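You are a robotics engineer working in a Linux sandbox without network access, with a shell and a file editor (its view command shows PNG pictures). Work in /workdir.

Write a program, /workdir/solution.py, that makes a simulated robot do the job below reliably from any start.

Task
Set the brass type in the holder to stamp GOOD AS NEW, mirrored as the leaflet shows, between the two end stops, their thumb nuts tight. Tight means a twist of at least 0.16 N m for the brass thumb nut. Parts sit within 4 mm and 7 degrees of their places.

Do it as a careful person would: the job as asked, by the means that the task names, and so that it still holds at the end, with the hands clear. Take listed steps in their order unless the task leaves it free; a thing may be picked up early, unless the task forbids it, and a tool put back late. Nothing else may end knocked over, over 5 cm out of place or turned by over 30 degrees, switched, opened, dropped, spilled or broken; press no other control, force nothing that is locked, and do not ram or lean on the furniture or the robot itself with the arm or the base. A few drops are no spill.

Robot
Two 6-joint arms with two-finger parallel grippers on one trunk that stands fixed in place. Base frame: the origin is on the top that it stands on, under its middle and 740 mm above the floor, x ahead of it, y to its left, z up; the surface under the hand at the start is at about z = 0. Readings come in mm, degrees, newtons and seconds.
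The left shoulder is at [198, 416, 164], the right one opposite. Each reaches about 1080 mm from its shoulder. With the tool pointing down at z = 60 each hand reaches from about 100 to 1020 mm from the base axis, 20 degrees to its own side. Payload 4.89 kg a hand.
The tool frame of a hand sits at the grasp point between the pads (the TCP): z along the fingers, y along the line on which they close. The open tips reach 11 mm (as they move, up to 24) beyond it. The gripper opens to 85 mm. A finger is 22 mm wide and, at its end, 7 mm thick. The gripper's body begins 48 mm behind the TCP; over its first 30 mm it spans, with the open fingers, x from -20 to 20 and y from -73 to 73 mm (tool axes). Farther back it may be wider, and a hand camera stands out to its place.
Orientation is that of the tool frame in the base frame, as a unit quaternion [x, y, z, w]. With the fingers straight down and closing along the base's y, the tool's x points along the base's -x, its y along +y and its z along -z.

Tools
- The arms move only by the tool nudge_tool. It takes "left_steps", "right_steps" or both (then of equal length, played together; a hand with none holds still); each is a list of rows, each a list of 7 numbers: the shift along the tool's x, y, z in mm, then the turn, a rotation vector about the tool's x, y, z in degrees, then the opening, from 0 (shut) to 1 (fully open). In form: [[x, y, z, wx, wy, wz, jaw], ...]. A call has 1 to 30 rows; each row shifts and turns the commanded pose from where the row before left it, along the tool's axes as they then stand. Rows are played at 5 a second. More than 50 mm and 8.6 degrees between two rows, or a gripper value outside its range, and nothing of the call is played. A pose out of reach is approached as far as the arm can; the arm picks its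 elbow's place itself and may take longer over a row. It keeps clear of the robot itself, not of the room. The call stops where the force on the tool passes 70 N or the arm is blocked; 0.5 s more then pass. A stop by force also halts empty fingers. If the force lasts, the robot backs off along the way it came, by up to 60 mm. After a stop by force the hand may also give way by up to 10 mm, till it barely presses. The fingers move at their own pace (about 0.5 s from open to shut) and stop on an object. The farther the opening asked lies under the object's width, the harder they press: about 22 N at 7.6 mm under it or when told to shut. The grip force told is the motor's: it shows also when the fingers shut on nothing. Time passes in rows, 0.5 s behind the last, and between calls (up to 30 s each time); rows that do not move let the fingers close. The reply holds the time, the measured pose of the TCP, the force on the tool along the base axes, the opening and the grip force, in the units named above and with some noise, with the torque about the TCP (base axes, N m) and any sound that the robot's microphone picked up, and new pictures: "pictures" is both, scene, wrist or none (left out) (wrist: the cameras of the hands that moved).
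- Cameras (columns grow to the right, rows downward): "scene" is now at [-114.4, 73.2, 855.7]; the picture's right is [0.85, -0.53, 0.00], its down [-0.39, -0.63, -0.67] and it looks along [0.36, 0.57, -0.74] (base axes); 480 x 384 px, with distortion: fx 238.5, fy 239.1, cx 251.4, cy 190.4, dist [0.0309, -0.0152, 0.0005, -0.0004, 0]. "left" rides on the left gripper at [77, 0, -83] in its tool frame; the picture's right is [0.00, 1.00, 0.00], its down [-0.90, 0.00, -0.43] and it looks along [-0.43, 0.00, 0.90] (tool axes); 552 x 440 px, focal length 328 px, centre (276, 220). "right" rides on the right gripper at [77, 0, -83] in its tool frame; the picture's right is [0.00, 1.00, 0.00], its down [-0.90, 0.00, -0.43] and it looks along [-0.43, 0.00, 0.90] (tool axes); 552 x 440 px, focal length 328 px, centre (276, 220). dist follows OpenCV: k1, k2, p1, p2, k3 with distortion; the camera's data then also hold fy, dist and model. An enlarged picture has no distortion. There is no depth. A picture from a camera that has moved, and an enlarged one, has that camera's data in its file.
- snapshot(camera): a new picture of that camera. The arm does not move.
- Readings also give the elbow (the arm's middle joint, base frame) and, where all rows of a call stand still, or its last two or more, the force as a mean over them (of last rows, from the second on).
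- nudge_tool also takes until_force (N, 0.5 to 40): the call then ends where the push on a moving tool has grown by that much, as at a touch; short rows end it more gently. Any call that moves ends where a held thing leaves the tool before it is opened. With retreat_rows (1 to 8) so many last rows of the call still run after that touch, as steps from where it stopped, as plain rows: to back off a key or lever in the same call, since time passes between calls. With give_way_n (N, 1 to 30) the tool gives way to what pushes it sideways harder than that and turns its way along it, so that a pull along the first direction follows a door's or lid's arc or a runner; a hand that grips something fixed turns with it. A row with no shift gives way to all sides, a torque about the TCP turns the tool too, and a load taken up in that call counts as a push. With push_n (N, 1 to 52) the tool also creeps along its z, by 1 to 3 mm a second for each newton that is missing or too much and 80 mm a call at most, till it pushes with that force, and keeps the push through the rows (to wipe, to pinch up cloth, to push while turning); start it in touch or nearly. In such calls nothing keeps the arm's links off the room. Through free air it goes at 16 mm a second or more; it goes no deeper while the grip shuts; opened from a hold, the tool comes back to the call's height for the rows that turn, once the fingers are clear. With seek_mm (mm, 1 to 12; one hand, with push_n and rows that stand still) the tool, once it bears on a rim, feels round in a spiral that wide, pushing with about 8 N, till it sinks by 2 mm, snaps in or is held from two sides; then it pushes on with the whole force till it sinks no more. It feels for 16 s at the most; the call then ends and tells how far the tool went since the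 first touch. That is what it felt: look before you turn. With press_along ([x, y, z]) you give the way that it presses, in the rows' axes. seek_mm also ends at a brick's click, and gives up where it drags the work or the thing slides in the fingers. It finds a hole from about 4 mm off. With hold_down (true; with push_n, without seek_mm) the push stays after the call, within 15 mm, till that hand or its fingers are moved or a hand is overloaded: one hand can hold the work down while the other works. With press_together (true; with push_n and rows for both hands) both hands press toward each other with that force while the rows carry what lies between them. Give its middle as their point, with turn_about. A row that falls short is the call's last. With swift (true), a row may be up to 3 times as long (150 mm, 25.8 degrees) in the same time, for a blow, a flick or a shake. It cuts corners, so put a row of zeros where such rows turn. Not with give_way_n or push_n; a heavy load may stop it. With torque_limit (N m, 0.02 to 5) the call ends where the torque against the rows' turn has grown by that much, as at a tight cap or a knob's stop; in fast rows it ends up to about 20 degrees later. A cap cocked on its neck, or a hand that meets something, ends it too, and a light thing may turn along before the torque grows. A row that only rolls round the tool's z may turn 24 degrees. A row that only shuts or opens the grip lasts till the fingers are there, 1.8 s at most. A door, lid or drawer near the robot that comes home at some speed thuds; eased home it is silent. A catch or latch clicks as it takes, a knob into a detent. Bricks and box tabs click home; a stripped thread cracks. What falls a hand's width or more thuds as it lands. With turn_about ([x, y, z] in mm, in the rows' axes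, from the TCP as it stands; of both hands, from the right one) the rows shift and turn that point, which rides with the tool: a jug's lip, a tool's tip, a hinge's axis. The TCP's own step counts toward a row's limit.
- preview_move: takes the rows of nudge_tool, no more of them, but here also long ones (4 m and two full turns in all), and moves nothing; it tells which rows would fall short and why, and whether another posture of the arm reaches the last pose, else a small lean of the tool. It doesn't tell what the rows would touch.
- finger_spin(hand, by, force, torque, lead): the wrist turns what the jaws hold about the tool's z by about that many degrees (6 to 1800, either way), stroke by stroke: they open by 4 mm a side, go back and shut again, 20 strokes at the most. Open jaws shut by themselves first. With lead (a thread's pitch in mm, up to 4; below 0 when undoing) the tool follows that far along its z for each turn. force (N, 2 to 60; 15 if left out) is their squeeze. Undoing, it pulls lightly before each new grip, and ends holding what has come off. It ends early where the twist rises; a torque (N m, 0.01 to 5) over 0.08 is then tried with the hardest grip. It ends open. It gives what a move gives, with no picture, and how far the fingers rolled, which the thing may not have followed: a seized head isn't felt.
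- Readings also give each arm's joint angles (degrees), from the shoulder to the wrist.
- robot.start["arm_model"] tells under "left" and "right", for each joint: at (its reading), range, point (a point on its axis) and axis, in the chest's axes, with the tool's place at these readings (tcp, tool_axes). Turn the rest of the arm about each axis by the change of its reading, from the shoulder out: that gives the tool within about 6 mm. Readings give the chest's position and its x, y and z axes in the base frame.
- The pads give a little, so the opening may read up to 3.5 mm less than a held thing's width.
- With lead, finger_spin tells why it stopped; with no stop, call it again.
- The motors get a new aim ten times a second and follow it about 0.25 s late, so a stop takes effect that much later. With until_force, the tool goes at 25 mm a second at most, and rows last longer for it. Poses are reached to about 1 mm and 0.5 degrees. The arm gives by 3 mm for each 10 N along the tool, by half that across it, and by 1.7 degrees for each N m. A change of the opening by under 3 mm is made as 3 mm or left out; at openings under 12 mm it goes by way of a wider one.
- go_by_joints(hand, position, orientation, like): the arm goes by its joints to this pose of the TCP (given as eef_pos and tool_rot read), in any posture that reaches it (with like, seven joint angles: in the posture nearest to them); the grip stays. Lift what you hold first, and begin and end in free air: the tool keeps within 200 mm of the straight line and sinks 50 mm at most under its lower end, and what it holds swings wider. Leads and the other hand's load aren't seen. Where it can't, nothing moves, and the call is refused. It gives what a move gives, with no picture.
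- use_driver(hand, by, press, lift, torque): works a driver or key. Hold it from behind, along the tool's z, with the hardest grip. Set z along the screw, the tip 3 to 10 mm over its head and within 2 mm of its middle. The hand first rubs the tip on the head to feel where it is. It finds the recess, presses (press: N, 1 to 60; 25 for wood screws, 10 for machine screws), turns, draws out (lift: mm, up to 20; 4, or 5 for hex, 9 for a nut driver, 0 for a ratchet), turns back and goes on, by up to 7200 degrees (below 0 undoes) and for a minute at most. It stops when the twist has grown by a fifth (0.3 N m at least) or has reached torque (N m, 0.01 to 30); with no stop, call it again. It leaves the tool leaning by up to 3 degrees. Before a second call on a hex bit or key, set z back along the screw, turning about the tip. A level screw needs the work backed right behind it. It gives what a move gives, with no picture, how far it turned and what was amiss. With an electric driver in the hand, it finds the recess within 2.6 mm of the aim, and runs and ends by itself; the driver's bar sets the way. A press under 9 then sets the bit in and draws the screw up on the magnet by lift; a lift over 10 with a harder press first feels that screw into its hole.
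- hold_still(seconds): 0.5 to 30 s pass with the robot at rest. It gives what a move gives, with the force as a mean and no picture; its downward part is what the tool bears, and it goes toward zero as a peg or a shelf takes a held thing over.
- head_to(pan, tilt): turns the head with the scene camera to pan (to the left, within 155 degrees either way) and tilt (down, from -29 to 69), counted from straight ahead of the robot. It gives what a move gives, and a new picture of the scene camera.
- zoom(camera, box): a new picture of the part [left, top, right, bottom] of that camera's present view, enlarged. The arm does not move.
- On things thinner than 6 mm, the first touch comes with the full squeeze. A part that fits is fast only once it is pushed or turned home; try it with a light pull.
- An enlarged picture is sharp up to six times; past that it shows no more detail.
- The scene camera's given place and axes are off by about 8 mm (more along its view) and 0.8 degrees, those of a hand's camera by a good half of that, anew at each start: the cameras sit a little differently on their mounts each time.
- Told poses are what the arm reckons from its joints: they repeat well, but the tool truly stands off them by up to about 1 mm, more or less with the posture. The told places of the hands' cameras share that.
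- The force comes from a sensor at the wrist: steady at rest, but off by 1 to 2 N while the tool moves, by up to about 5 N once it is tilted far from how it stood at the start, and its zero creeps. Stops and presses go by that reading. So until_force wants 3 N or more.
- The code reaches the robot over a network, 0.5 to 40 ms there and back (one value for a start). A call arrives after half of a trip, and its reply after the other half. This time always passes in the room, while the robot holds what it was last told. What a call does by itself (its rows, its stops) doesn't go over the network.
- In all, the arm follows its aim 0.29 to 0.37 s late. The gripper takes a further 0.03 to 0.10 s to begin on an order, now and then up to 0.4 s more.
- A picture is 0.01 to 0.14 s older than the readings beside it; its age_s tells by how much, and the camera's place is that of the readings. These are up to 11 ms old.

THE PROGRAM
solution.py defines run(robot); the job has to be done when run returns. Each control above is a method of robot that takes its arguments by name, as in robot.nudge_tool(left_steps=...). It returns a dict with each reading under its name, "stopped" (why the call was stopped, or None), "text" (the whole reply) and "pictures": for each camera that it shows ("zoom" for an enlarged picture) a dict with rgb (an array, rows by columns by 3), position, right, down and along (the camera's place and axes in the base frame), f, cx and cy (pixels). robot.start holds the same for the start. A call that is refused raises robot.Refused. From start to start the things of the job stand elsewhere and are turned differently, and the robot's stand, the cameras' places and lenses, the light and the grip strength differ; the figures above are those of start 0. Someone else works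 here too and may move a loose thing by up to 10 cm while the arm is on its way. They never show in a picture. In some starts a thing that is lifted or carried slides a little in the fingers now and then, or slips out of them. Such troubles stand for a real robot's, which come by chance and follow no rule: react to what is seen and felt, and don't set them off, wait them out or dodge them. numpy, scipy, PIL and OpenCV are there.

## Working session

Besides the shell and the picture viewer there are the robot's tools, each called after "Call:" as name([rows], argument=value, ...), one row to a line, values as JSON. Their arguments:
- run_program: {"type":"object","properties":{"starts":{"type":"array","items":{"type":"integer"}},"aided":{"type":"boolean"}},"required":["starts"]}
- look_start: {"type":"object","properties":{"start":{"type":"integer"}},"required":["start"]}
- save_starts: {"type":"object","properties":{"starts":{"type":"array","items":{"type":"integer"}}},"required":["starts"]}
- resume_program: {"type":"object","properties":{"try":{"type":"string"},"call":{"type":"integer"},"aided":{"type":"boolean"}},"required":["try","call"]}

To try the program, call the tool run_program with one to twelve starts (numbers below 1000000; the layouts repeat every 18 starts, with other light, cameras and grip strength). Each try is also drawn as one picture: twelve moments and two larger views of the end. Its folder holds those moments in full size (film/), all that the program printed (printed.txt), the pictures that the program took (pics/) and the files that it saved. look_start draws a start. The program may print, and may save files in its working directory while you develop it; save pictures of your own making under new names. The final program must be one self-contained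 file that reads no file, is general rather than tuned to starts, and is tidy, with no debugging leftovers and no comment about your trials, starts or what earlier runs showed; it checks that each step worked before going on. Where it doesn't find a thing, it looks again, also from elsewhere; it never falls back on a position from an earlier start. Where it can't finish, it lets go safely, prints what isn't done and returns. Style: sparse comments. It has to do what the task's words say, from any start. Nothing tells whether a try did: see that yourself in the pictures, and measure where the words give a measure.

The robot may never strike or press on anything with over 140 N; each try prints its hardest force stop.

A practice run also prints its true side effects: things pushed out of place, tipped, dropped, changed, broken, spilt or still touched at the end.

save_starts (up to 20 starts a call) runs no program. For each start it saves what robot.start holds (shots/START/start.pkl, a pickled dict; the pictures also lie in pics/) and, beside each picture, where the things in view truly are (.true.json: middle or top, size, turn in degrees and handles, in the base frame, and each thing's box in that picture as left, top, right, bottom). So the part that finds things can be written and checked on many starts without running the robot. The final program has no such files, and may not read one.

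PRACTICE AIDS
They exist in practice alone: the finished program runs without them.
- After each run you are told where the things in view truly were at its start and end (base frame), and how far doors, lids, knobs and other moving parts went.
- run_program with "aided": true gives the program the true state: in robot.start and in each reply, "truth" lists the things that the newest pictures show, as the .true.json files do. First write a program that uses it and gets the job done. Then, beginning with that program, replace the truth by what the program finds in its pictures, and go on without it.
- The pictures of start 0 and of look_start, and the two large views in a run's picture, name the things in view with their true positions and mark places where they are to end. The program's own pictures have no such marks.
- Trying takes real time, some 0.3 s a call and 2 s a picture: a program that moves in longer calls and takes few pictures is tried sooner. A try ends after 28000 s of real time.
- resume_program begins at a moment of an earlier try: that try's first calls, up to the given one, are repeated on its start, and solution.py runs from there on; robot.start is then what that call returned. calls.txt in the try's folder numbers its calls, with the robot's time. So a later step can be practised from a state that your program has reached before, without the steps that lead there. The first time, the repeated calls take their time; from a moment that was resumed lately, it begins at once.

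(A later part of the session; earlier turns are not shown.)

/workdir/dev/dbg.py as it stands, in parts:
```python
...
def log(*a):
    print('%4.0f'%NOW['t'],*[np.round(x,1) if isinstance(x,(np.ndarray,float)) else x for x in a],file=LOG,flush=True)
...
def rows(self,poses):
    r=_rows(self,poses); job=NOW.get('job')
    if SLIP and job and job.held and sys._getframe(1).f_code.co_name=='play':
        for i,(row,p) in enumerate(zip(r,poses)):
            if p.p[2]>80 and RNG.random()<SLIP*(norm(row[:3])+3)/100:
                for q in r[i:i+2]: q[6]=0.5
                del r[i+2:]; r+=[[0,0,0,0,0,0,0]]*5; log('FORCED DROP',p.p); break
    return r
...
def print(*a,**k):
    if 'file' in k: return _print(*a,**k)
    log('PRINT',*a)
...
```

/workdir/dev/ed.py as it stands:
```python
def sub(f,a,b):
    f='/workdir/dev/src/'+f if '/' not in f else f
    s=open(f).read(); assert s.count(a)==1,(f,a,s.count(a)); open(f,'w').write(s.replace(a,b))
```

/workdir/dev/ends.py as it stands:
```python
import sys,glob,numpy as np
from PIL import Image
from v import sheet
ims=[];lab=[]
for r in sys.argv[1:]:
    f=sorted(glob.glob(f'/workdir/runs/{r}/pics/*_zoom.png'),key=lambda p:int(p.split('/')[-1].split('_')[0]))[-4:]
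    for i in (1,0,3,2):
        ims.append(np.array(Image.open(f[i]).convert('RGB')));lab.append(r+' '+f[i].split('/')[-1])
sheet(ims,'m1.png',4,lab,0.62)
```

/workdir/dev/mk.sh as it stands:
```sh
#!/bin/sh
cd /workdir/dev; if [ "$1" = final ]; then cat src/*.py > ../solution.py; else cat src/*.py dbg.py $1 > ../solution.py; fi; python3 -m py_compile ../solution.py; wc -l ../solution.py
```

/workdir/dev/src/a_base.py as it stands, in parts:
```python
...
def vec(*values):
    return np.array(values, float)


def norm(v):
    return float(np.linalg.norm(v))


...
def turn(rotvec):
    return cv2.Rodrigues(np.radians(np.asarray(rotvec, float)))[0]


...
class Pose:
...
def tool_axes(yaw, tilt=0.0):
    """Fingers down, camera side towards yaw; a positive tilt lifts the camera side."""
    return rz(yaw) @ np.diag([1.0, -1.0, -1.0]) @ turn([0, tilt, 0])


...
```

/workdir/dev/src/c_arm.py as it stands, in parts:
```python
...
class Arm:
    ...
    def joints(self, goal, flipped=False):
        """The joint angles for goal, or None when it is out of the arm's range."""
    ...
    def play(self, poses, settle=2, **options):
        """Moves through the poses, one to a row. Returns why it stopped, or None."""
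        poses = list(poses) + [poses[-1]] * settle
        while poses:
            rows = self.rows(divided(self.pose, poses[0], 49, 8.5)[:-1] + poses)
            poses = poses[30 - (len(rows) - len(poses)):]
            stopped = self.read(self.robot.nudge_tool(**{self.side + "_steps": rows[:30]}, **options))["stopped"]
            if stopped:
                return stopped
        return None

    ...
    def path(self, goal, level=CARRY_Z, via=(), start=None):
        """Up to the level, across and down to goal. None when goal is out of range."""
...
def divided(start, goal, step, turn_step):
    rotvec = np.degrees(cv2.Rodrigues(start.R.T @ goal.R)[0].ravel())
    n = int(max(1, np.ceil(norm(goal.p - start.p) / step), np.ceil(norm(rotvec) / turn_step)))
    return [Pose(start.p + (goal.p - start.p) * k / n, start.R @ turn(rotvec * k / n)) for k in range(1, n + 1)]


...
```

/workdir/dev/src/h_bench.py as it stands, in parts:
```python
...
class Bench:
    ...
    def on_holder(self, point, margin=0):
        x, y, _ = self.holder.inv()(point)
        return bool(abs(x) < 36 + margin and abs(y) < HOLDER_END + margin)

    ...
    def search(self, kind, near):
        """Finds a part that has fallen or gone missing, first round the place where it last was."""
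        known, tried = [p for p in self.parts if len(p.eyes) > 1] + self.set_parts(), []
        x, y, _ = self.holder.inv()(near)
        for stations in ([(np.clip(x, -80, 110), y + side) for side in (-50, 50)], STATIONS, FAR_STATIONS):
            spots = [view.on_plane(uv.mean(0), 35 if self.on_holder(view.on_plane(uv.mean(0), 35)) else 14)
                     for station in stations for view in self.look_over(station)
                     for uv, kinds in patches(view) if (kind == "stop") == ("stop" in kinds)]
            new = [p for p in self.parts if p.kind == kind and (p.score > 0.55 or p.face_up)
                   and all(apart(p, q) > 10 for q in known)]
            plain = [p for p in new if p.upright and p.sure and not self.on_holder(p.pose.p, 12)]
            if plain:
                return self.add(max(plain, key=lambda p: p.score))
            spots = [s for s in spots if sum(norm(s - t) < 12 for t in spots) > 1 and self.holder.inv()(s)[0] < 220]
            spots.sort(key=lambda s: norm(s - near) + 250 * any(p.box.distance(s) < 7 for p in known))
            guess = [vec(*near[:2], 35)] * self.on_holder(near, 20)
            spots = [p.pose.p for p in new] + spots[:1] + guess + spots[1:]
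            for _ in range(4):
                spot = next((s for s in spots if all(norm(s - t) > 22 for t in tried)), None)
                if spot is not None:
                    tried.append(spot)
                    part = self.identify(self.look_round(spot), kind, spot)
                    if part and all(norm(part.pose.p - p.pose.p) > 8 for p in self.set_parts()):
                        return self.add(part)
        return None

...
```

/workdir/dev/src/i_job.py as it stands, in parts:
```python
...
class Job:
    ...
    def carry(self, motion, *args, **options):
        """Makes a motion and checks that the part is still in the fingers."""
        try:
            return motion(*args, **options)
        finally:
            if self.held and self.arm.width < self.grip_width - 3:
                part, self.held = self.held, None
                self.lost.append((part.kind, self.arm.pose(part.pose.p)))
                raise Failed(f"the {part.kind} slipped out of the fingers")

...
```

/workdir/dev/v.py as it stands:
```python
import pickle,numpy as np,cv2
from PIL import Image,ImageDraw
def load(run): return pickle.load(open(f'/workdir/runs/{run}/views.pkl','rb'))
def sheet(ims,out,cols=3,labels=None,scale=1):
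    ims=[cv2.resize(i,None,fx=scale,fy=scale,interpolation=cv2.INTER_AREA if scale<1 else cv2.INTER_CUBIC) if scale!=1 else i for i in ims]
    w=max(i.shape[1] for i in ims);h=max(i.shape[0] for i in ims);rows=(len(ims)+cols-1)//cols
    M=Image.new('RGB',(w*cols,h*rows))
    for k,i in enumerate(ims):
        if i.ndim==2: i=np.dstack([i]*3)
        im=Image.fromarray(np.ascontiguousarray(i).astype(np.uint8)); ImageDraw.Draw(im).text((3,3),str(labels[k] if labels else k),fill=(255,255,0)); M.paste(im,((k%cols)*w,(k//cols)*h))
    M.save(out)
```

```bash
cd /workdir/dev; cat lib.py | head -40; cat ../runs/055_start184/pics/561_zoom.json | head -50; python3 ends.py 055_start186 055_start184
```

```text
import glob,pickle,json
exec(''.join(open(f).read() for f in sorted(glob.glob('/workdir/dev/src/*.py'))))
from v import sheet
class FakeArm:
    def __init__(s,side='left'): s.side=side; s.mount_error=np.zeros(6); s.white=np.ones(3,np.float32); s.width=85
def views(run,only=None):
    V=pickle.load(open(glob.glob(f'/workdir/runs/{run}*/views.pkl')[0],'rb')); out=[]
    for i,v in enumerate(V):
        if only and not (v['tag'] in only or i in only): continue
        if 'jpg' in v: v['rgb']=cv2.imdecode(v['jpg'],1)
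        a=FakeArm(v['side']); a.width=v['w']; a.mount_error=v['mount']; a.white=v['white']; a.pose=Pose(v['position'],np.column_stack([v[k] for k in('right','down','along')]))*MOUNT.inv(); w=View(v,a); w.d=v; w.tag=v['tag']; w.n=i; out.append(w)
        w.holder=Pose(*v['holder']) if 'holder' in v else None
        w.found=[Part(k,Pose(p,R),s) for k,p,R,s in v.get('found',[])]; w.expected=[Part(k,Pose(p,R),s) for k,p,R,s in v.get('expected',[])]
    return out
def draw(view,P,im=None,col=(0,255,0),k=1):
    im=cv2.resize(view.raw,None,fx=k,fy=k,interpolation=cv2.INTER_CUBIC) if im is None else im
    for u in (view.project(P)+.5)*k:
        if abs(u).max()<5000: cv2.circle(im,(int(u[0]),int(u[1])),1 if k>1 else 0,col,-1)
    return im

def overlay(v,parts,k=1):
    im=cv2.resize(v.raw,None,fx=k,fy=k,interpolation=cv2.INTER_CUBIC)
    for p in parts:
        draw(v,p.pose(p.edges(v).points),im,k=k); u=(v.project(p.pose.p)*k).astype(int)
        cv2.putText(im,'%s %.2f'%(p.kind,p.score),(int(u[0])-20,int(u[1])-15),0,.4,(255,0,0),1)
    return im
def desc(p): return '%s(%.0f,%.0f,%.1f|%.0f h%.0f s%.2f)'%(p.kind,*p.pose.p,p.pose.yaw,p.height,p.score)
{"position": [358.6, 226.5, 170.8], "right": [-0.7785, 0.2246, 0.586], "down": [0.4926, 0.7972, 0.3491], "along": [-0.3888, 0.5604, -0.7313], "f": 1334.1, "cx": 502.1, "cy": 236.3, "age_s": 0.114}
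```

View /workdir/dev/m1.png

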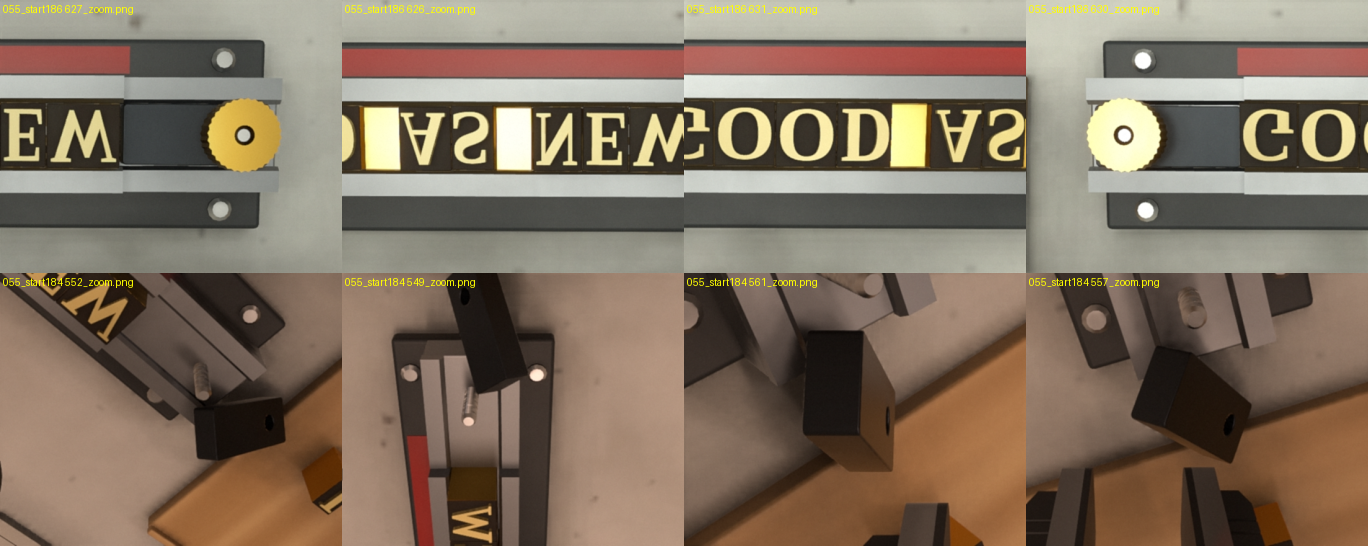

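```bash
cd /workdir/dev; cat > t_lean.py <<'E'
from lib import *
import pickle,glob
class R:
    class Refused(Exception): pass
    start=pickle.load(open(sorted(glob.glob('/workdir/shots/*/start.pkl'))[0],'rb'))
    def nudge_tool(s,left_steps=None,**k):
        a=s.arm; p=a.pose
        assert len(left_steps)<=30
        for i,r in enumerate(left_steps):
            if norm(r[:3])>50 or norm(r[3:6])>8.6: raise s.Refused(f'row {i+1} too long')
            p=p*Pose(r[:3],turn(r[3:6]))
        return {'left_eef_pos':p.p,'left_tool_rot':Rotation.from_matrix(p.R).as_quat(),'left_grip_width':30,'t':0,'left_joint angles':np.insert(a.joints(p) if a.joints(p) is not None else a.q,2,0),'stopped':None}
r=R(); a=r.arm=Arm(r,'left')
rng=np.random.default_rng(0); bad=n=0
for k in range(300):
    def rp(z): return Pose([rng.uniform(280,450),rng.uniform(100,330),z],tool_axes(rng.uniform(0,360))@turn([rng.uniform(-38,38),0,0])@turn([0,rng.uniform(-25,35),0]))
    s,g=rp(rng.choice([60,90.5,92])),rp(rng.choice([50,92,120]))
    if a.joints(s) is None or a.joints(g) is None: continue
    a.pose,a.q=s,a.joints(s); n+=1
    try: a.play(a.path(g,rng.choice([92,370])))
    except R.Refused as e: bad+=1; last=e
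print(n,bad,bad and last)
E
python3 t_lean.py; python3 - <<'E'
from ed import sub
sub('c_arm.py','''        """Moves through the poses, one to a row. Returns why it stopped, or None."""
        poses = list(poses) + [poses[-1]] * settle
''','''        """Moves through the poses, one to a row where that is allowed. Returns why it stopped, or None."""
        steps = [pose for a, b in zip(poses, poses[1:]) for pose in divided(a, b, 49, 8.5)]
        poses = [poses[0], *steps] + [poses[-1]] * settle
''')
E
python3 t_lean.py; grep -n "\.play\b\|\.play(" src/*.py
```

```text
244 203 row 8 too long
244 0 0
src/c_arm.py:91:        return self.play(divided(self.pose, goal, step, 8), settle, **options)
src/c_arm.py:95:        self.play([self.pose], settle=3)
src/c_arm.py:166:        stopped = self.play(poses)
src/i_job.py:290:        self.carry(self.arm.play, [self.arm.pose], push_n=9, seek_mm=3)
```

Call:
save_starts(starts=[184])

```text
shots/184: start.pkl, pics/000_scene.true.json, pics/000_right.true.json, pics/000_left.true.json
```

```bash
cd /workdir/dev; python3 - <<'E'
import pickle
s=pickle.load(open('/workdir/shots/184/start.pkl','rb')); print(s['left_eef_pos'],s['right_eef_pos'])
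open('x14.py','w').write('''
_run14=run
def run(robot):
    global SLIP,RNG
    p=np.array(robot.start['left_eef_pos'],float)
    SLIP=0.0 if norm(p-%r)<1 else 0.05
    RNG=np.random.default_rng(int(abs(p).sum()*10)+1); log('SLIP',SLIP)
    _run14(robot)
'''%[float(v) for v in s['left_eef_pos']])
E
./mk.sh x14.py
```

```text
[516.5, 366.2, 290.6] [552.0, -100.9, 274.7]
2243 ../solution.py
```

Call:
run_program(starts=[184,189,190,191,192,193,194])

```text
start 184: the program ran to its end; ended at 1111 s after 689 calls; force stops 0; side effects: none; picture: runs/057_start184/film.png
truly, at the start (base frame, mm): letter g type middle [245.0, 352.0, 20.0], turned -124.0 degrees; letter o type middle [209.0, -161.0, 20.0], turned 130.0 degrees; letter o type middle [306.0, 427.0, 20.0], turned -88.0 degrees; letter d type middle [254.0, -96.0, 20.0], turned -87.0 degrees; blank type space middle [434.0, 493.0, 10.0], turned 159.0 degrees; letter e type middle [257.0, -149.0, 20.0], turned -87.0 degrees; letter w type middle [252.0, 424.0, 20.0], turned -88.0 degrees; black end stop middle [416.0, 25.0, 6.0], turned -88.0 degrees; black end stop middle [390.0, 282.0, 6.0], turned 138.0 degrees; brass thumb nut middle [399.0, 120.0, 6.0], turned -21.0 degrees; brass thumb nut middle [405.0, 221.0, 6.0], turned 14.0 degrees; leaflet middle [549.0, 249.0, 133.0], turned -90.0 degrees; dark heel lift middle [369.0, -244.0, 5.0], turned -80.0 degrees; black rubber heel tip middle [459.0, -329.0, 5.0], turned -90.0 degrees; type board middle [280.0, 398.0, 6.0], turned -88.0 degrees; type board middle [283.0, -121.0, 6.0], turned -87.0 degrees
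truly, at the end (base frame, mm): letter g type middle [309.0, 64.0, 34.0], turned -90.0 degrees; letter o type middle [310.0, 84.0, 34.0], turned -90.0 degrees; letter o type middle [309.0, 104.0, 34.0], turned -90.0 degrees; letter d type middle [309.0, 123.0, 34.0], turned -90.0 degrees; blank type space middle [309.0, 182.0, 32.0], turned 90.0 degrees; letter a type middle [309.0, 153.0, 34.0], turned -90.0 degrees; letter s type middle [309.0, 168.0, 34.0], turned -90.0 degrees; blank type space middle [309.0, 138.0, 32.0], turned -90.0 degrees; letter n type middle [309.0, 196.0, 34.0], turned -90.0 degrees; letter e type middle [309.0, 211.0, 34.0], turned -90.0 degrees; letter w type middle [309.0, 231.0, 34.0], turned -90.0 degrees; black end stop middle [309.0, 270.0, 27.0], turned 90.0 degrees; black end stop middle [309.0, 29.0, 27.0], turned -90.0 degrees; brass thumb nut middle [309.0, 17.0, 38.0], turned 45.0 degrees; brass thumb nut middle [309.0, 283.0, 38.0], turned 68.0 degrees; letter l type middle [362.0, -90.0, 20.0], turned -87.0 degrees

start 189: the program ran to its end; ended at 1342 s after 868 calls; force stops 0; side effects: none; picture: runs/057_start189/film.png
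truly, at the start (base frame, mm): letter o type middle [254.0, -122.0, 20.0], turned 5.0 degrees; letter d type middle [313.0, -87.0, 20.0], turned -90.0 degrees; letter s type middle [367.0, -141.0, 20.0], turned -90.0 degrees; letter e type middle [313.0, -141.0, 20.0], turned -90.0 degrees; black end stop middle [452.0, 75.0, 6.0], turned -76.0 degrees; black end stop middle [434.0, 251.0, 6.0], turned 77.0 degrees; brass thumb nut middle [436.0, 160.0, 6.0], turned -118.0 degrees; brown leather sample middle [339.0, 787.0, 19.0], turned -90.0 degrees; black leather sample middle [322.0, 705.0, 19.0], turned -90.0 degrees; grey leather sample middle [175.0, 787.0, 19.0], turned -90.0 degrees; leaflet middle [597.0, 131.0, 133.0], turned -89.0 degrees; sample board middle [254.0, 705.0, 8.0], turned -90.0 degrees; letter l type middle [421.0, -86.0, 20.0], turned -90.0 degrees; cream leather sample middle [162.0, 705.0, 19.0], turned -90.0 degrees; brass binding bar middle [349.0, 623.0, 12.0], turned -90.0 degrees; knurled cap nut middle [269.0, 623.0, 15.0], turned -90.0 degrees
truly, at the end (base frame, mm): letter g type middle [309.0, 64.0, 34.0], turned -90.0 degrees; letter o type middle [309.0, 104.0, 34.0], turned 90.0 degrees; letter o type middle [309.0, 84.0, 34.0], turned 90.0 degrees; letter d type middle [309.0, 123.0, 34.0], turned -89.0 degrees; blank type space middle [309.0, 182.0, 32.0], turned 90.0 degrees; letter a type middle [309.0, 153.0, 34.0], turned -90.0 degrees; letter s type middle [309.0, 169.0, 34.0], turned -90.0 degrees; blank type space middle [309.0, 139.0, 32.0], turned -90.0 degrees; letter n type middle [309.0, 196.0, 34.0], turned -90.0 degrees; letter w type middle [309.0, 231.0, 34.0], turned -90.0 degrees; black end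 stop middle [309.0, 270.0, 27.0], turned 90.0 degrees; black end stop middle [309.0, 30.0, 27.0], turned -90.0 degrees; brass thumb nut middle [309.0, 283.0, 38.0], turned -2.0 degrees; brass thumb nut middle [309.0, 17.0, 38.0], turned -38.0 degrees; letter l type middle [421.0, -86.0, 20.0], turned -90.0 degrees; letter m type middle [259.0, -87.0, 20.0], turned -90.0 degrees

start 190: the program ran to its end; ended at 1024 s after 675 calls; force stops 0; side effects: none; picture: runs/057_start190/film.png
truly, at the start (base frame, mm): letter g type middle [250.0, 355.0, 20.0], turned -79.0 degrees; letter o type middle [234.0, -186.0, 20.0], turned -165.0 degrees; letter o type middle [273.0, 427.0, 20.0], turned -149.0 degrees; letter d type middle [294.0, -133.0, 20.0], turned -91.0 degrees; blank type space middle [317.0, 180.0, 6.0], turned 24.0 degrees; letter a type middle [186.0, 397.0, 20.0], turned -79.0 degrees; letter s type middle [344.0, -212.0, 20.0], turned -39.0 degrees; blank type space middle [432.0, -231.0, 18.0], turned -128.0 degrees; letter n type middle [197.0, 344.0, 20.0], turned -79.0 degrees; letter e type middle [307.0, -193.0, 20.0], turned -96.0 degrees; letter w type middle [239.0, 408.0, 20.0], turned -79.0 degrees; black end stop middle [452.0, 82.0, 6.0], turned -82.0 degrees; black end stop middle [350.0, 251.0, 6.0], turned 105.0 degrees; brass thumb nut middle [363.0, 185.0, 6.0], turned -108.0 degrees; brass thumb nut middle [337.0, 54.0, 6.0], turned 30.0 degrees; leaflet middle [578.0, 52.0, 133.0], turned -90.0 degrees
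truly, at the end (base frame, mm): letter g type middle [259.0, 14.0, 34.0], turned -90.0 degrees; letter o type middle [259.0, 54.0, 34.0], turned -90.0 degrees; letter o type middle [259.0, 34.0, 34.0], turned -91.0 degrees; letter d type middle [259.0, 73.0, 34.0], turned -90.0 degrees; blank type space middle [259.0, 131.0, 32.0], turned -90.0 degrees; letter a type middle [259.0, 103.0, 34.0], turned -90.0 degrees; letter s type middle [259.0, 118.0, 34.0], turned -90.0 degrees; blank type space middle [259.0, 88.0, 32.0], turned -90.0 degrees; letter n type middle [259.0, 146.0, 34.0], turned -90.0 degrees; letter e type middle [259.0, 161.0, 34.0], turned -90.0 degrees; letter w type middle [259.0, 181.0, 34.0], turned -90.0 degrees; black end stop middle [259.0, -20.0, 27.0], turned -90.0 degrees; black end stop middle [259.0, 220.0, 27.0], turned 90.0 degrees; brass thumb nut middle [259.0, -33.0, 38.0], turned -28.0 degrees; brass thumb nut middle [259.0, 233.0, 38.0], turned 107.0 degrees; letter m type middle [259.0, -134.0, 20.0], turned -96.0 degrees

start 191: the program ran to its end; ended at 1007 s after 642 calls; force stops 0; side effects: none; picture: runs/057_start191/film.png
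truly, at the start (base frame, mm): letter g type middle [245.0, 353.0, 20.0], turned -89.0 degrees; letter o type middle [254.0, -189.0, 20.0], turned -95.0 degrees; letter o type middle [298.0, 408.0, 20.0], turned -89.0 degrees; letter d type middle [316.0, -153.0, 20.0], turned -42.0 degrees; blank type space middle [414.0, 110.0, 10.0], turned 29.0 degrees; letter a type middle [203.0, 421.0, 20.0], turned -118.0 degrees; letter s type middle [362.0, -197.0, 20.0], turned -95.0 degrees; blank type space middle [432.0, 25.0, 10.0], turned -69.0 degrees; letter n type middle [191.0, 352.0, 20.0], turned -89.0 degrees; letter e type middle [308.0, -193.0, 20.0], turned -95.0 degrees; letter w type middle [244.0, 407.0, 20.0], turned -89.0 degrees; black end stop middle [397.0, 10.0, 6.0], turned 87.0 degrees; black end stop middle [364.0, 222.0, 6.0], turned 97.0 degrees; brass thumb nut middle [335.0, 58.0, 6.0], turned -111.0 degrees; brass thumb nut middle [342.0, 161.0, 6.0], turned -70.0 degrees; leaflet middle [583.0, 100.0, 133.0], turned -90.0 degrees
truly, at the end (base frame, mm): letter g type middle [259.0, 14.0, 34.0], turned -90.0 degrees; letter o type middle [259.0, 34.0, 34.0], turned -90.0 degrees; letter o type middle [259.0, 54.0, 34.0], turned -90.0 degrees; letter d type middle [259.0, 73.0, 34.0], turned -90.0 degrees; blank type space middle [259.0, 88.0, 32.0], turned 90.0 degrees; letter a type middle [259.0, 103.0, 34.0], turned -90.0 degrees; letter s type middle [259.0, 118.0, 34.0], turned -90.0 degrees; blank type space middle [259.0, 131.0, 32.0], turned 90.0 degrees; letter n type middle [259.0, 145.0, 34.0], turned -90.0 degrees; letter e type middle [259.0, 161.0, 34.0], turned -90.0 degrees; letter w type middle [259.0, 180.0,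 34.0], turned -90.0 degrees; black end stop middle [259.0, 220.0, 27.0], turned 90.0 degrees; black end stop middle [259.0, -20.0, 27.0], turned -90.0 degrees; brass thumb nut middle [259.0, -33.0, 38.0], turned -32.0 degrees; brass thumb nut middle [259.0, 233.0, 38.0], turned -20.0 degrees; letter m type middle [258.0, -135.0, 20.0], turned -95.0 degrees

start 192: the program ran to its end; ended at 2063 s after 1361 calls; force stops 0; side effects: none; picture: runs/057_start192/film.png
truly, at the start (base frame, mm): letter g type middle [298.0, 370.0, 20.0], turned -82.0 degrees; letter o type middle [249.0, -176.0, 20.0], turned -83.0 degrees; letter o type middle [344.0, 431.0, 20.0], turned -82.0 degrees; letter d type middle [296.0, -116.0, 20.0], turned -83.0 degrees; blank type space middle [282.0, 292.0, 10.0], turned 155.0 degrees; letter s type middle [356.0, -164.0, 20.0], turned -83.0 degrees; blank type space middle [337.0, -252.0, 10.0], turned 143.0 degrees; letter e type middle [286.0, -156.0, 20.0], turned -178.0 degrees; black end stop middle [420.0, 4.0, 6.0], turned 1.0 degrees; black end stop middle [395.0, 219.0, 6.0], turned -177.0 degrees; brass thumb nut middle [423.0, 103.0, 6.0], turned -83.0 degrees; brass thumb nut middle [389.0, 150.0, 6.0], turned 100.0 degrees; letter l type middle [403.0, -104.0, 20.0], turned -83.0 degrees; crack filler jar middle [669.0, 700.0, 30.0], turned -64.0 degrees; leaflet middle [590.0, 92.0, 133.0], turned -95.0 degrees; dark heel lift middle [369.0, -294.0, 5.0], turned -80.0 degrees
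truly, at the end (base frame, mm): letter g type middle [309.0, 14.0, 34.0], turned -90.0 degrees; letter o type middle [309.0, 34.0, 34.0], turned -90.0 degrees; letter o type middle [309.0, 54.0, 34.0], turned 90.0 degrees; letter d type middle [309.0, 73.0, 34.0], turned -90.0 degrees; blank type space middle [309.0, 88.0, 32.0], turned 90.0 degrees; letter a type middle [309.0, 102.0, 34.0], turned -89.0 degrees; letter s type middle [309.0, 118.0, 34.0], turned -89.0 degrees; blank type space middle [309.0, 132.0, 32.0], turned -90.0 degrees; letter n type middle [309.0, 146.0, 34.0], turned -90.0 degrees; letter e type middle [309.0, 162.0, 34.0], turned -90.0 degrees; letter w type middle [309.0, 181.0, 34.0], turned -90.0 degrees; black end stop middle [309.0, -20.0, 27.0], turned -90.0 degrees; black end stop middle [309.0, 221.0, 27.0], turned 90.0 degrees; brass thumb nut middle [309.0, -33.0, 38.0], turned -33.0 degrees; brass thumb nut middle [309.0, 233.0, 38.0], turned 144.0 degrees; letter l type middle [403.0, -104.0, 20.0], turned -83.0 degrees

start 193: the program ran to its end; ended at 1388 s after 935 calls; force stops 0; side effects: none; picture: runs/057_start193/film.png
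truly, at the start (base frame, mm): letter g type middle [268.0, 343.0, 20.0], turned -1.0 degrees; letter o type middle [224.0, -176.0, 20.0], turned -99.0 degrees; letter o type middle [303.0, 394.0, 20.0], turned 29.0 degrees; letter d type middle [287.0, -131.0, 20.0], turned -99.0 degrees; letter a type middle [197.0, 399.0, 20.0], turned -84.0 degrees; letter s type middle [331.0, -193.0, 20.0], turned -99.0 degrees; letter n type middle [221.0, 342.0, 20.0], turned -93.0 degrees; letter e type middle [278.0, -184.0, 20.0], turned -99.0 degrees; letter w type middle [251.0, 405.0, 20.0], turned -84.0 degrees; black end stop middle [341.0, 8.0, 6.0], turned 176.0 degrees; black end stop middle [422.0, 172.0, 6.0], turned -176.0 degrees; brass thumb nut middle [331.0, 171.0, 6.0], turned -68.0 degrees; brass thumb nut middle [369.0, 91.0, 6.0], turned -8.0 degrees; leaflet middle [576.0, 69.0, 133.0], turned -88.0 degrees; type board middle [309.0, -162.0, 6.0], turned -99.0 degrees; black rubber heel tip middle [409.0, -379.0, 5.0], turned -90.0 degrees
truly, at the end (base frame, mm): letter g type middle [259.0, 14.0, 34.0], turned -90.0 degrees; letter o type middle [259.0, 34.0, 34.0], turned -90.0 degrees; letter o type middle [259.0, 54.0, 34.0], turned -90.0 degrees; letter d type middle [259.0, 73.0, 34.0], turned -90.0 degrees; blank type space middle [259.0, 88.0, 32.0], turned -90.0 degrees; letter a type middle [260.0, 103.0, 34.0], turned -90.0 degrees; letter s type middle [259.0, 118.0, 34.0], turned -90.0 degrees; blank type space middle [259.0, 131.0, 32.0], turned 90.0 degrees; letter n type middle [259.0, 145.0, 34.0], turned -90.0 degrees; letter e type middle [259.0, 161.0, 34.0], turned -90.0 degrees; letter w type middle [259.0, 180.0, 34.0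], turned -90.0 degrees; black end stop middle [259.0, -21.0, 28.0], turned -90.0 degrees; black end stop middle [259.0, 220.0, 28.0], turned 89.0 degrees; brass thumb nut middle [259.0, 233.0, 38.0], turned -104.0 degrees; brass thumb nut middle [259.0, -33.0, 38.0], turned 52.0 degrees; letter m type middle [233.0, -122.0, 20.0], turned -99.0 degrees

start 194: the program ran to its end; ended at 1340 s after 848 calls; force stops 0; side effects: none; picture: runs/057_start194/film.png
truly, at the start (base frame, mm): letter g type middle [176.0, 841.0, 20.0], turned -82.0 degrees; letter o type middle [215.0, 316.0, 20.0], turned -94.0 degrees; letter o type middle [222.0, 902.0, 20.0], turned -82.0 degrees; letter d type middle [273.0, 366.0, 20.0], turned -94.0 degrees; blank type space middle [176.0, 687.0, 10.0], turned 67.0 degrees; letter a type middle [115.0, 887.0, 20.0], turned -82.0 degrees; blank type space middle [345.0, 686.0, 10.0], turned 121.0 degrees; letter n type middle [122.0, 834.0, 20.0], turned -82.0 degrees; letter w type middle [168.0, 895.0, 20.0], turned -82.0 degrees; black end stop middle [398.0, 728.0, 6.0], turned 113.0 degrees; brass thumb nut middle [391.0, 570.0, 6.0], turned -113.0 degrees; brass thumb nut middle [330.0, 600.0, 6.0], turned -52.0 degrees; leaflet middle [583.0, -40.0, 133.0], turned -90.0 degrees; black rubber heel tip middle [409.0, 121.0, 5.0], turned -90.0 degrees; letter i type middle [229.0, 849.0, 20.0], turned -82.0 degrees; type board middle [199.0, 872.0, 6.0], turned -82.0 degrees
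truly, at the end (base frame, mm): letter g type middle [259.0, 514.0, 34.0], turned -90.0 degrees; letter o type middle [260.0, 554.0, 34.0], turned 90.0 degrees; letter o type middle [259.0, 534.0, 34.0], turned -90.0 degrees; letter d type middle [260.0, 573.0, 34.0], turned -90.0 degrees; blank type space middle [259.0, 588.0, 32.0], turned 90.0 degrees; letter a type middle [259.0, 602.0, 34.0], turned -90.0 degrees; letter s type middle [259.0, 618.0, 34.0], turned -90.0 degrees; blank type space middle [259.0, 631.0, 32.0], turned -90.0 degrees; letter n type middle [259.0, 645.0, 34.0], turned -90.0 degrees; black end stop middle [259.0, 480.0, 28.0], turned -90.0 degrees; brass thumb nut middle [259.0, 733.0, 38.0], turned -28.0 degrees; type board middle [298.0, 337.0, 6.0], turned -94.0 degrees; leaflet middle [569.0, 677.0, 133.0], turned -86.0 degrees; dark heel lift middle [319.0, 206.0, 5.0], turned -80.0 degrees; cracked heel lift middle [229.0, 206.0, 5.0], turned -78.0 degrees; type board middle [199.0, 872.0, 6.0], turned -82.0 degrees
```

```bash
cd /workdir; for d in runs/057_*; do echo $d; grep -E "PRINT|SOUND|end real|FORCED|Trace" $d/log.txt | cut -c1-110 | tr '\n' ';' | sed 's/PRINT //g; s/ out of the fingers//g; s/FORCED DROP/FD/g; s/  */ /g'; echo; done; sed -n '/step 13/,/step 14/p' runs/057_start184/log.txt | cut -c1-170 | head -70
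```

```text
runs/057_start184
 89 the stop slipped; 392 the O slipped; 524 the space slipped; 648 the S slipped;1111 end real 1155.4 152;
runs/057_start189
 694 FD [299.8 362.9 93.7]; 698 the N slipped; 893 the E slipped;1039 FD [390.7 255. 92. ];1045 the stop slipped;1082 FD [309.2 311.2 92. ];1086 the stop slipped;1342 end real 1468.2 176;
runs/057_start190
 327 FD [197.5 75.1 92.2]; 331 the G slipped; 487 the space slipped; 504 the space has been moved; 807 the nut slipped;1023 end real 1068.4 147;
runs/057_start191
 434 the space slipped; 584 the N slipped;1007 end real 985.6 131;
runs/057_start192
 86 the stop slipped; 890 FD [247.3 254. 92.1]; 893 the G slipped;1158 the A slipped;1180 the A slipped;1300 the A slipped;1393 FD [431.5 100.7 92.4];1396 the A slipped;1576 FD [247.5 7.7 92.1];1580 the E slipped;1606 the E slipped;2063 end real 2374.9 384;
runs/057_start193
 86 FD [326.2 3.4 92. ]; 91 the stop slipped; 465 FD [321.2 225.2 92.1]; 469 the O slipped; 924 the nut slipped; 946 FD [324.7 230.5 92.8]; 950 the nut slipped; 986 the nut does not take the thread this way up; 987 FD [339.2 129.9 97. ]; 990 the nut slipped;1034 the nut does not take the thread this way up;1388 end real 1577.5 198;
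runs/057_start194
 353 FD [186.5 800.1 92.6]; 356 the G slipped; 537 FD [259. 595.6 92.3]; 540 the space slipped; 707 FD [188.2 672.7 92.4]; 710 the N slipped; 902 FD [278.9 651.3 92.3]; 911 the N slipped;1115 FD [325.1 687.1 92.7];1118 the nut slipped;1340 end real 1481.4 189;
 858 == step 13stop
 858 plan right  (368.1,-9.3,30.1|90,0.0) 27.0 -> (310.0,269.8,52.1|270,0.0) 
 868 look v140 stop(368.1,-9.3,4.9|-0 h11 s0.88) -> stop(367.6,-8.0,4.9|0 h11 s0.90)
 868 plan right  (367.6,-8.0,30.1|90,0.0) 27.0 -> (310.0,269.8,52.1|270,0.0) 
 873 took v141 20.9 [ 0.1  0.  24.7] s0.95 [ 0.2 -0.2 -0.5]
 883 held [-0.2 -0.  25.4] s0.99 [ 0.  -0.  -0.1  0.   0.   0.1]
 883 holder v142 [308.9 150.3   0. ] -0.2 share 0.89 [-0.1 -0.3  0.4  0. ]
 891 lower -0.5 [-0.4  0.1 -0.5] [-1.1  0.2  0.8]
 892 released (308.8,271.0,52.4|270,0.3)
 895 check v143 True stop(310.3,270.4,27.6|-180 h11 s0.67) [ 1.1 -0.1  0.1  0.   0.  -0. ]
 895 == step 14nut
```

```bash
cd /workdir; awk '$1<900' runs/057_start192/log.txt | cut -c1-175 | sed -n 8,120p
```

```text
  70 == step 0stop
  70 plan left  (395.1,219.0,30.1|182,0.0) 33.0 -> (309.5,-20.2,52.1|-90,0.0) 
  77 look v36 stop(395.1,219.0,5.1|-88 h11 s1.00) -> stop(395.2,219.2,4.6|-87 h11 s0.88)
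  77 plan left  (395.2,219.2,30.1|183,0.0) 33.0 -> (309.5,-20.2,52.1|-90,0.0) 
  82 took v37 20.9 [ 0.2 -0.  24.4] s0.96 [ 0.2  0.  -0.7]
  86 STOP stopped in row 8 (left hand): the held thing left the tool; the commanded pose is now the measured one
  86 PRINT the stop slipped out of the fingers
 111 locate v46-49 [339.9  -6.9  35. ] stop(310.0,-7.5,26.7|2 h16 s0.23) tilt 5
 137 locate v50-53 [285.7  -8.2  35. ] stop(308.9,-14.4,25.7|1 h19 s0.27) tilt 21
 163 locate v54-57 [414.6 -62.3  14. ] stop(396.9,3.7,44.0|77 h51 s0.06) tilt 94
 189 locate v58-61 [336.6 150.5  35. ] stop(309.0,144.8,25.7|0 h13 s0.17) tilt 5
 234 locate v86-89 [334.1  49.   35. ] stop(309.2,42.8,26.8|-0 h14 s0.31) tilt 9
 234 search stop [376.   35.9  68.3] -> stop(309.2,42.8,26.8|-0 h14 s1.00)
 234 plan left  (314.3,42.7,49.4|180,20.0) 56.0 -> (433.3,156.3,27.0|-45,29.3) DETOUR
 262 locate v91-94 [309.2  42.8  26.8] stop(308.7,41.5,25.7|-0 h12 s0.28) tilt 3
 262 look v94 stop(309.2,42.8,26.8|-0 h14 s1.00) -> None
 292 locate v103-106 [550.6 -34.5   5.5] stop(595.8,-22.2,-7.5|-180 h24 s0.19) tilt 135
 318 locate v107-110 [337.2  -1.5  35. ] stop(310.1,-7.0,26.4|1 h17 s0.23) tilt 6
 344 locate v111-114 [309.2  42.8  35. ] stop(338.1,31.1,13.0|-180 h23 s0.26) tilt 79
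 371 locate v115-118 [282.3  -3.3  35. ] stop(308.9,-7.8,25.4|1 h18 s0.24) tilt 19
 416 locate v143-146 [286.7  41.2  35. ] stop(279.8,-7.8,13.8|-180 h24 s0.24) tilt 111
 441 locate v147-150 [333.5  53.5  35. ] stop(309.1,47.6,26.4|-0 h14 s0.27) tilt 7
 467 locate v151-154 [301.2  70.8  35. ] stop(337.7,63.5,13.6|1 h25 s0.26) tilt 103
 493 locate v155-158 [320.2  90.9  35. ] stop(309.1,83.2,26.0|0 h13 s0.20) tilt 5
 524 parked left
 567 locate v183-186 [298.7  99.5  35. ] stop(309.1,103.5,25.8|0 h14 s0.25) tilt 7
 593 locate v187-190 [303.5 -25.5  35. ] stop(310.6,-24.6,26.4|0 h12 s0.23) tilt 4
 619 locate v191-194 [367.9   7.7  14. ] stop(386.4,20.2,5.6|-42 h13 s0.69) tilt 2
 619 search stop [309.2  42.8  26.8] -> stop(386.4,20.2,5.6|-42 h13 s1.00)
 619 plan right  (421.0,3.5,30.1|2,0.0) 30.0 -> (309.5,-20.2,52.1|-90,0.0) 
 651 locate v197-200 [421.    3.5   2.6] stop(419.5,4.2,5.9|-268 h12 s0.76) tilt 179
 651 look v200 stop(421.0,3.5,2.6|-268 h11 s0.79) -> stop(419.5,4.2,5.9|-268 h12 s1.00)
 651 plan right  (419.5,4.2,30.1|182,0.0) 27.0 -> (309.5,-20.2,52.1|90,0.0) 
 651 plan right  (419.5,4.2,30.1|182,0.0) 27.0 -> (309.5,-20.2,52.1|90,0.0) 
 662 look v201 stop(419.5,4.2,5.9|-268 h12 s1.00) -> stop(420.5,4.2,4.4|-268 h12 s0.83)
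 662 plan right  (420.5,4.2,30.1|182,0.0) 27.0 -> (309.5,-20.2,52.1|90,0.0) 
 667 took v202 20.9 [-0.1  0.  24. ] s0.91 [-0.1 -0.1 -1. ]
 672 held [-0.5  0.1 25.1] s0.90 [-0.  -0.1  0.  -0.  -0.   0.1]
 672 holder v203 [308.9  99.7   0. ] 0.0 share 0.90 [-0.5 -0.4  0.  -0. ]
 680 lower -0.9 [ 0.2 -0.2 -0.9] [ 1.3 -0.6 -0.3]
 682 released (309.1,-20.6,51.7|90,0.0)
 684 check v204 True stop(309.1,-20.1,28.6|-0 h11 s0.79) [ 0.1  0.4  1.1 -0.  -0.  -0.4]
 684 == step 1nut
 685 plan right  (422.9,103.2,26.8|198,0.0) 35.3 -> (309.5,-33.2,59.8|-90,0.0) 
 690 look v205 nut(422.9,103.2,5.6|-252 h11 s0.94) -> nut(422.9,102.8,6.6|-252 h11 s0.89)
 690 plan right  (422.9,102.8,26.8|198,0.0) 35.3 -> (309.5,-33.2,59.8|-90,0.0) 
 695 took v206 22.9 [-0.1  0.  21.5] s0.85 [ 0.  -0.1  0.4]
 700 held [ 0.4 -0.  20.6] s0.93 [ 0.5 -0.  -0.9  0.  -1.   0. ]
 700 holder v207 [308.5 100.3   0. ] 0.1 share 0.90 [-0.5  0.5 -0.3  0.1]
 705 lower 1.2 [ 0.3 -1.   1.2] [ 1.6 -0.6  0.5]
 871 STOP the twist at the wrist rose to the torque asked for
 879 check v208 True nut(309.1,-33.3,39.6|0 h11 s0.90) [ 0.4 -0.3  1.1 -0.  -0.  -0. ]
 879 == step 2G
 879 plan right  (297.7,372.3,44.3|-82,0.0) 33.0 -> (309.5,17.7,58.3|-90,0.0) 
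 883 look v209 G(298.1,369.4,20.3|8 h23 s0.93) -> G(297.3,370.3,19.5|8 h23 s0.92)
 883 plan right  (296.9,373.2,44.3|-82,0.0) 33.0 -> (309.5,17.7,58.3|-90,0.0) 
 889 took v210 20.9 [ 3.1 -0.  25.1] s0.94 [ 0.2 -0.1 -0.1]
 890 FORCED DROP [247.3 254.   92.1]
 893 PRINT the G slipped out of the fingers
```

```bash
cd /workdir/dev; python3 - <<'E'
from ed import sub
sub('h_bench.py','''            guess = [vec(*near[:2], 35)] * self.on_holder(near, 20)
            spots = [p.pose.p for p in new] + spots[:1] + guess + spots[1:]
''','''            guess = vec(*near[:2], 35 if self.on_holder(near, 20) else 14)
            spots = [p.pose.p for p in new] + spots[:1] + [guess] + spots[1:]
''')
E
sed -i 's/else 0.05/else 0.06/' x14.py; ./mk.sh x14.py
```

```text
2243 ../solution.py
```

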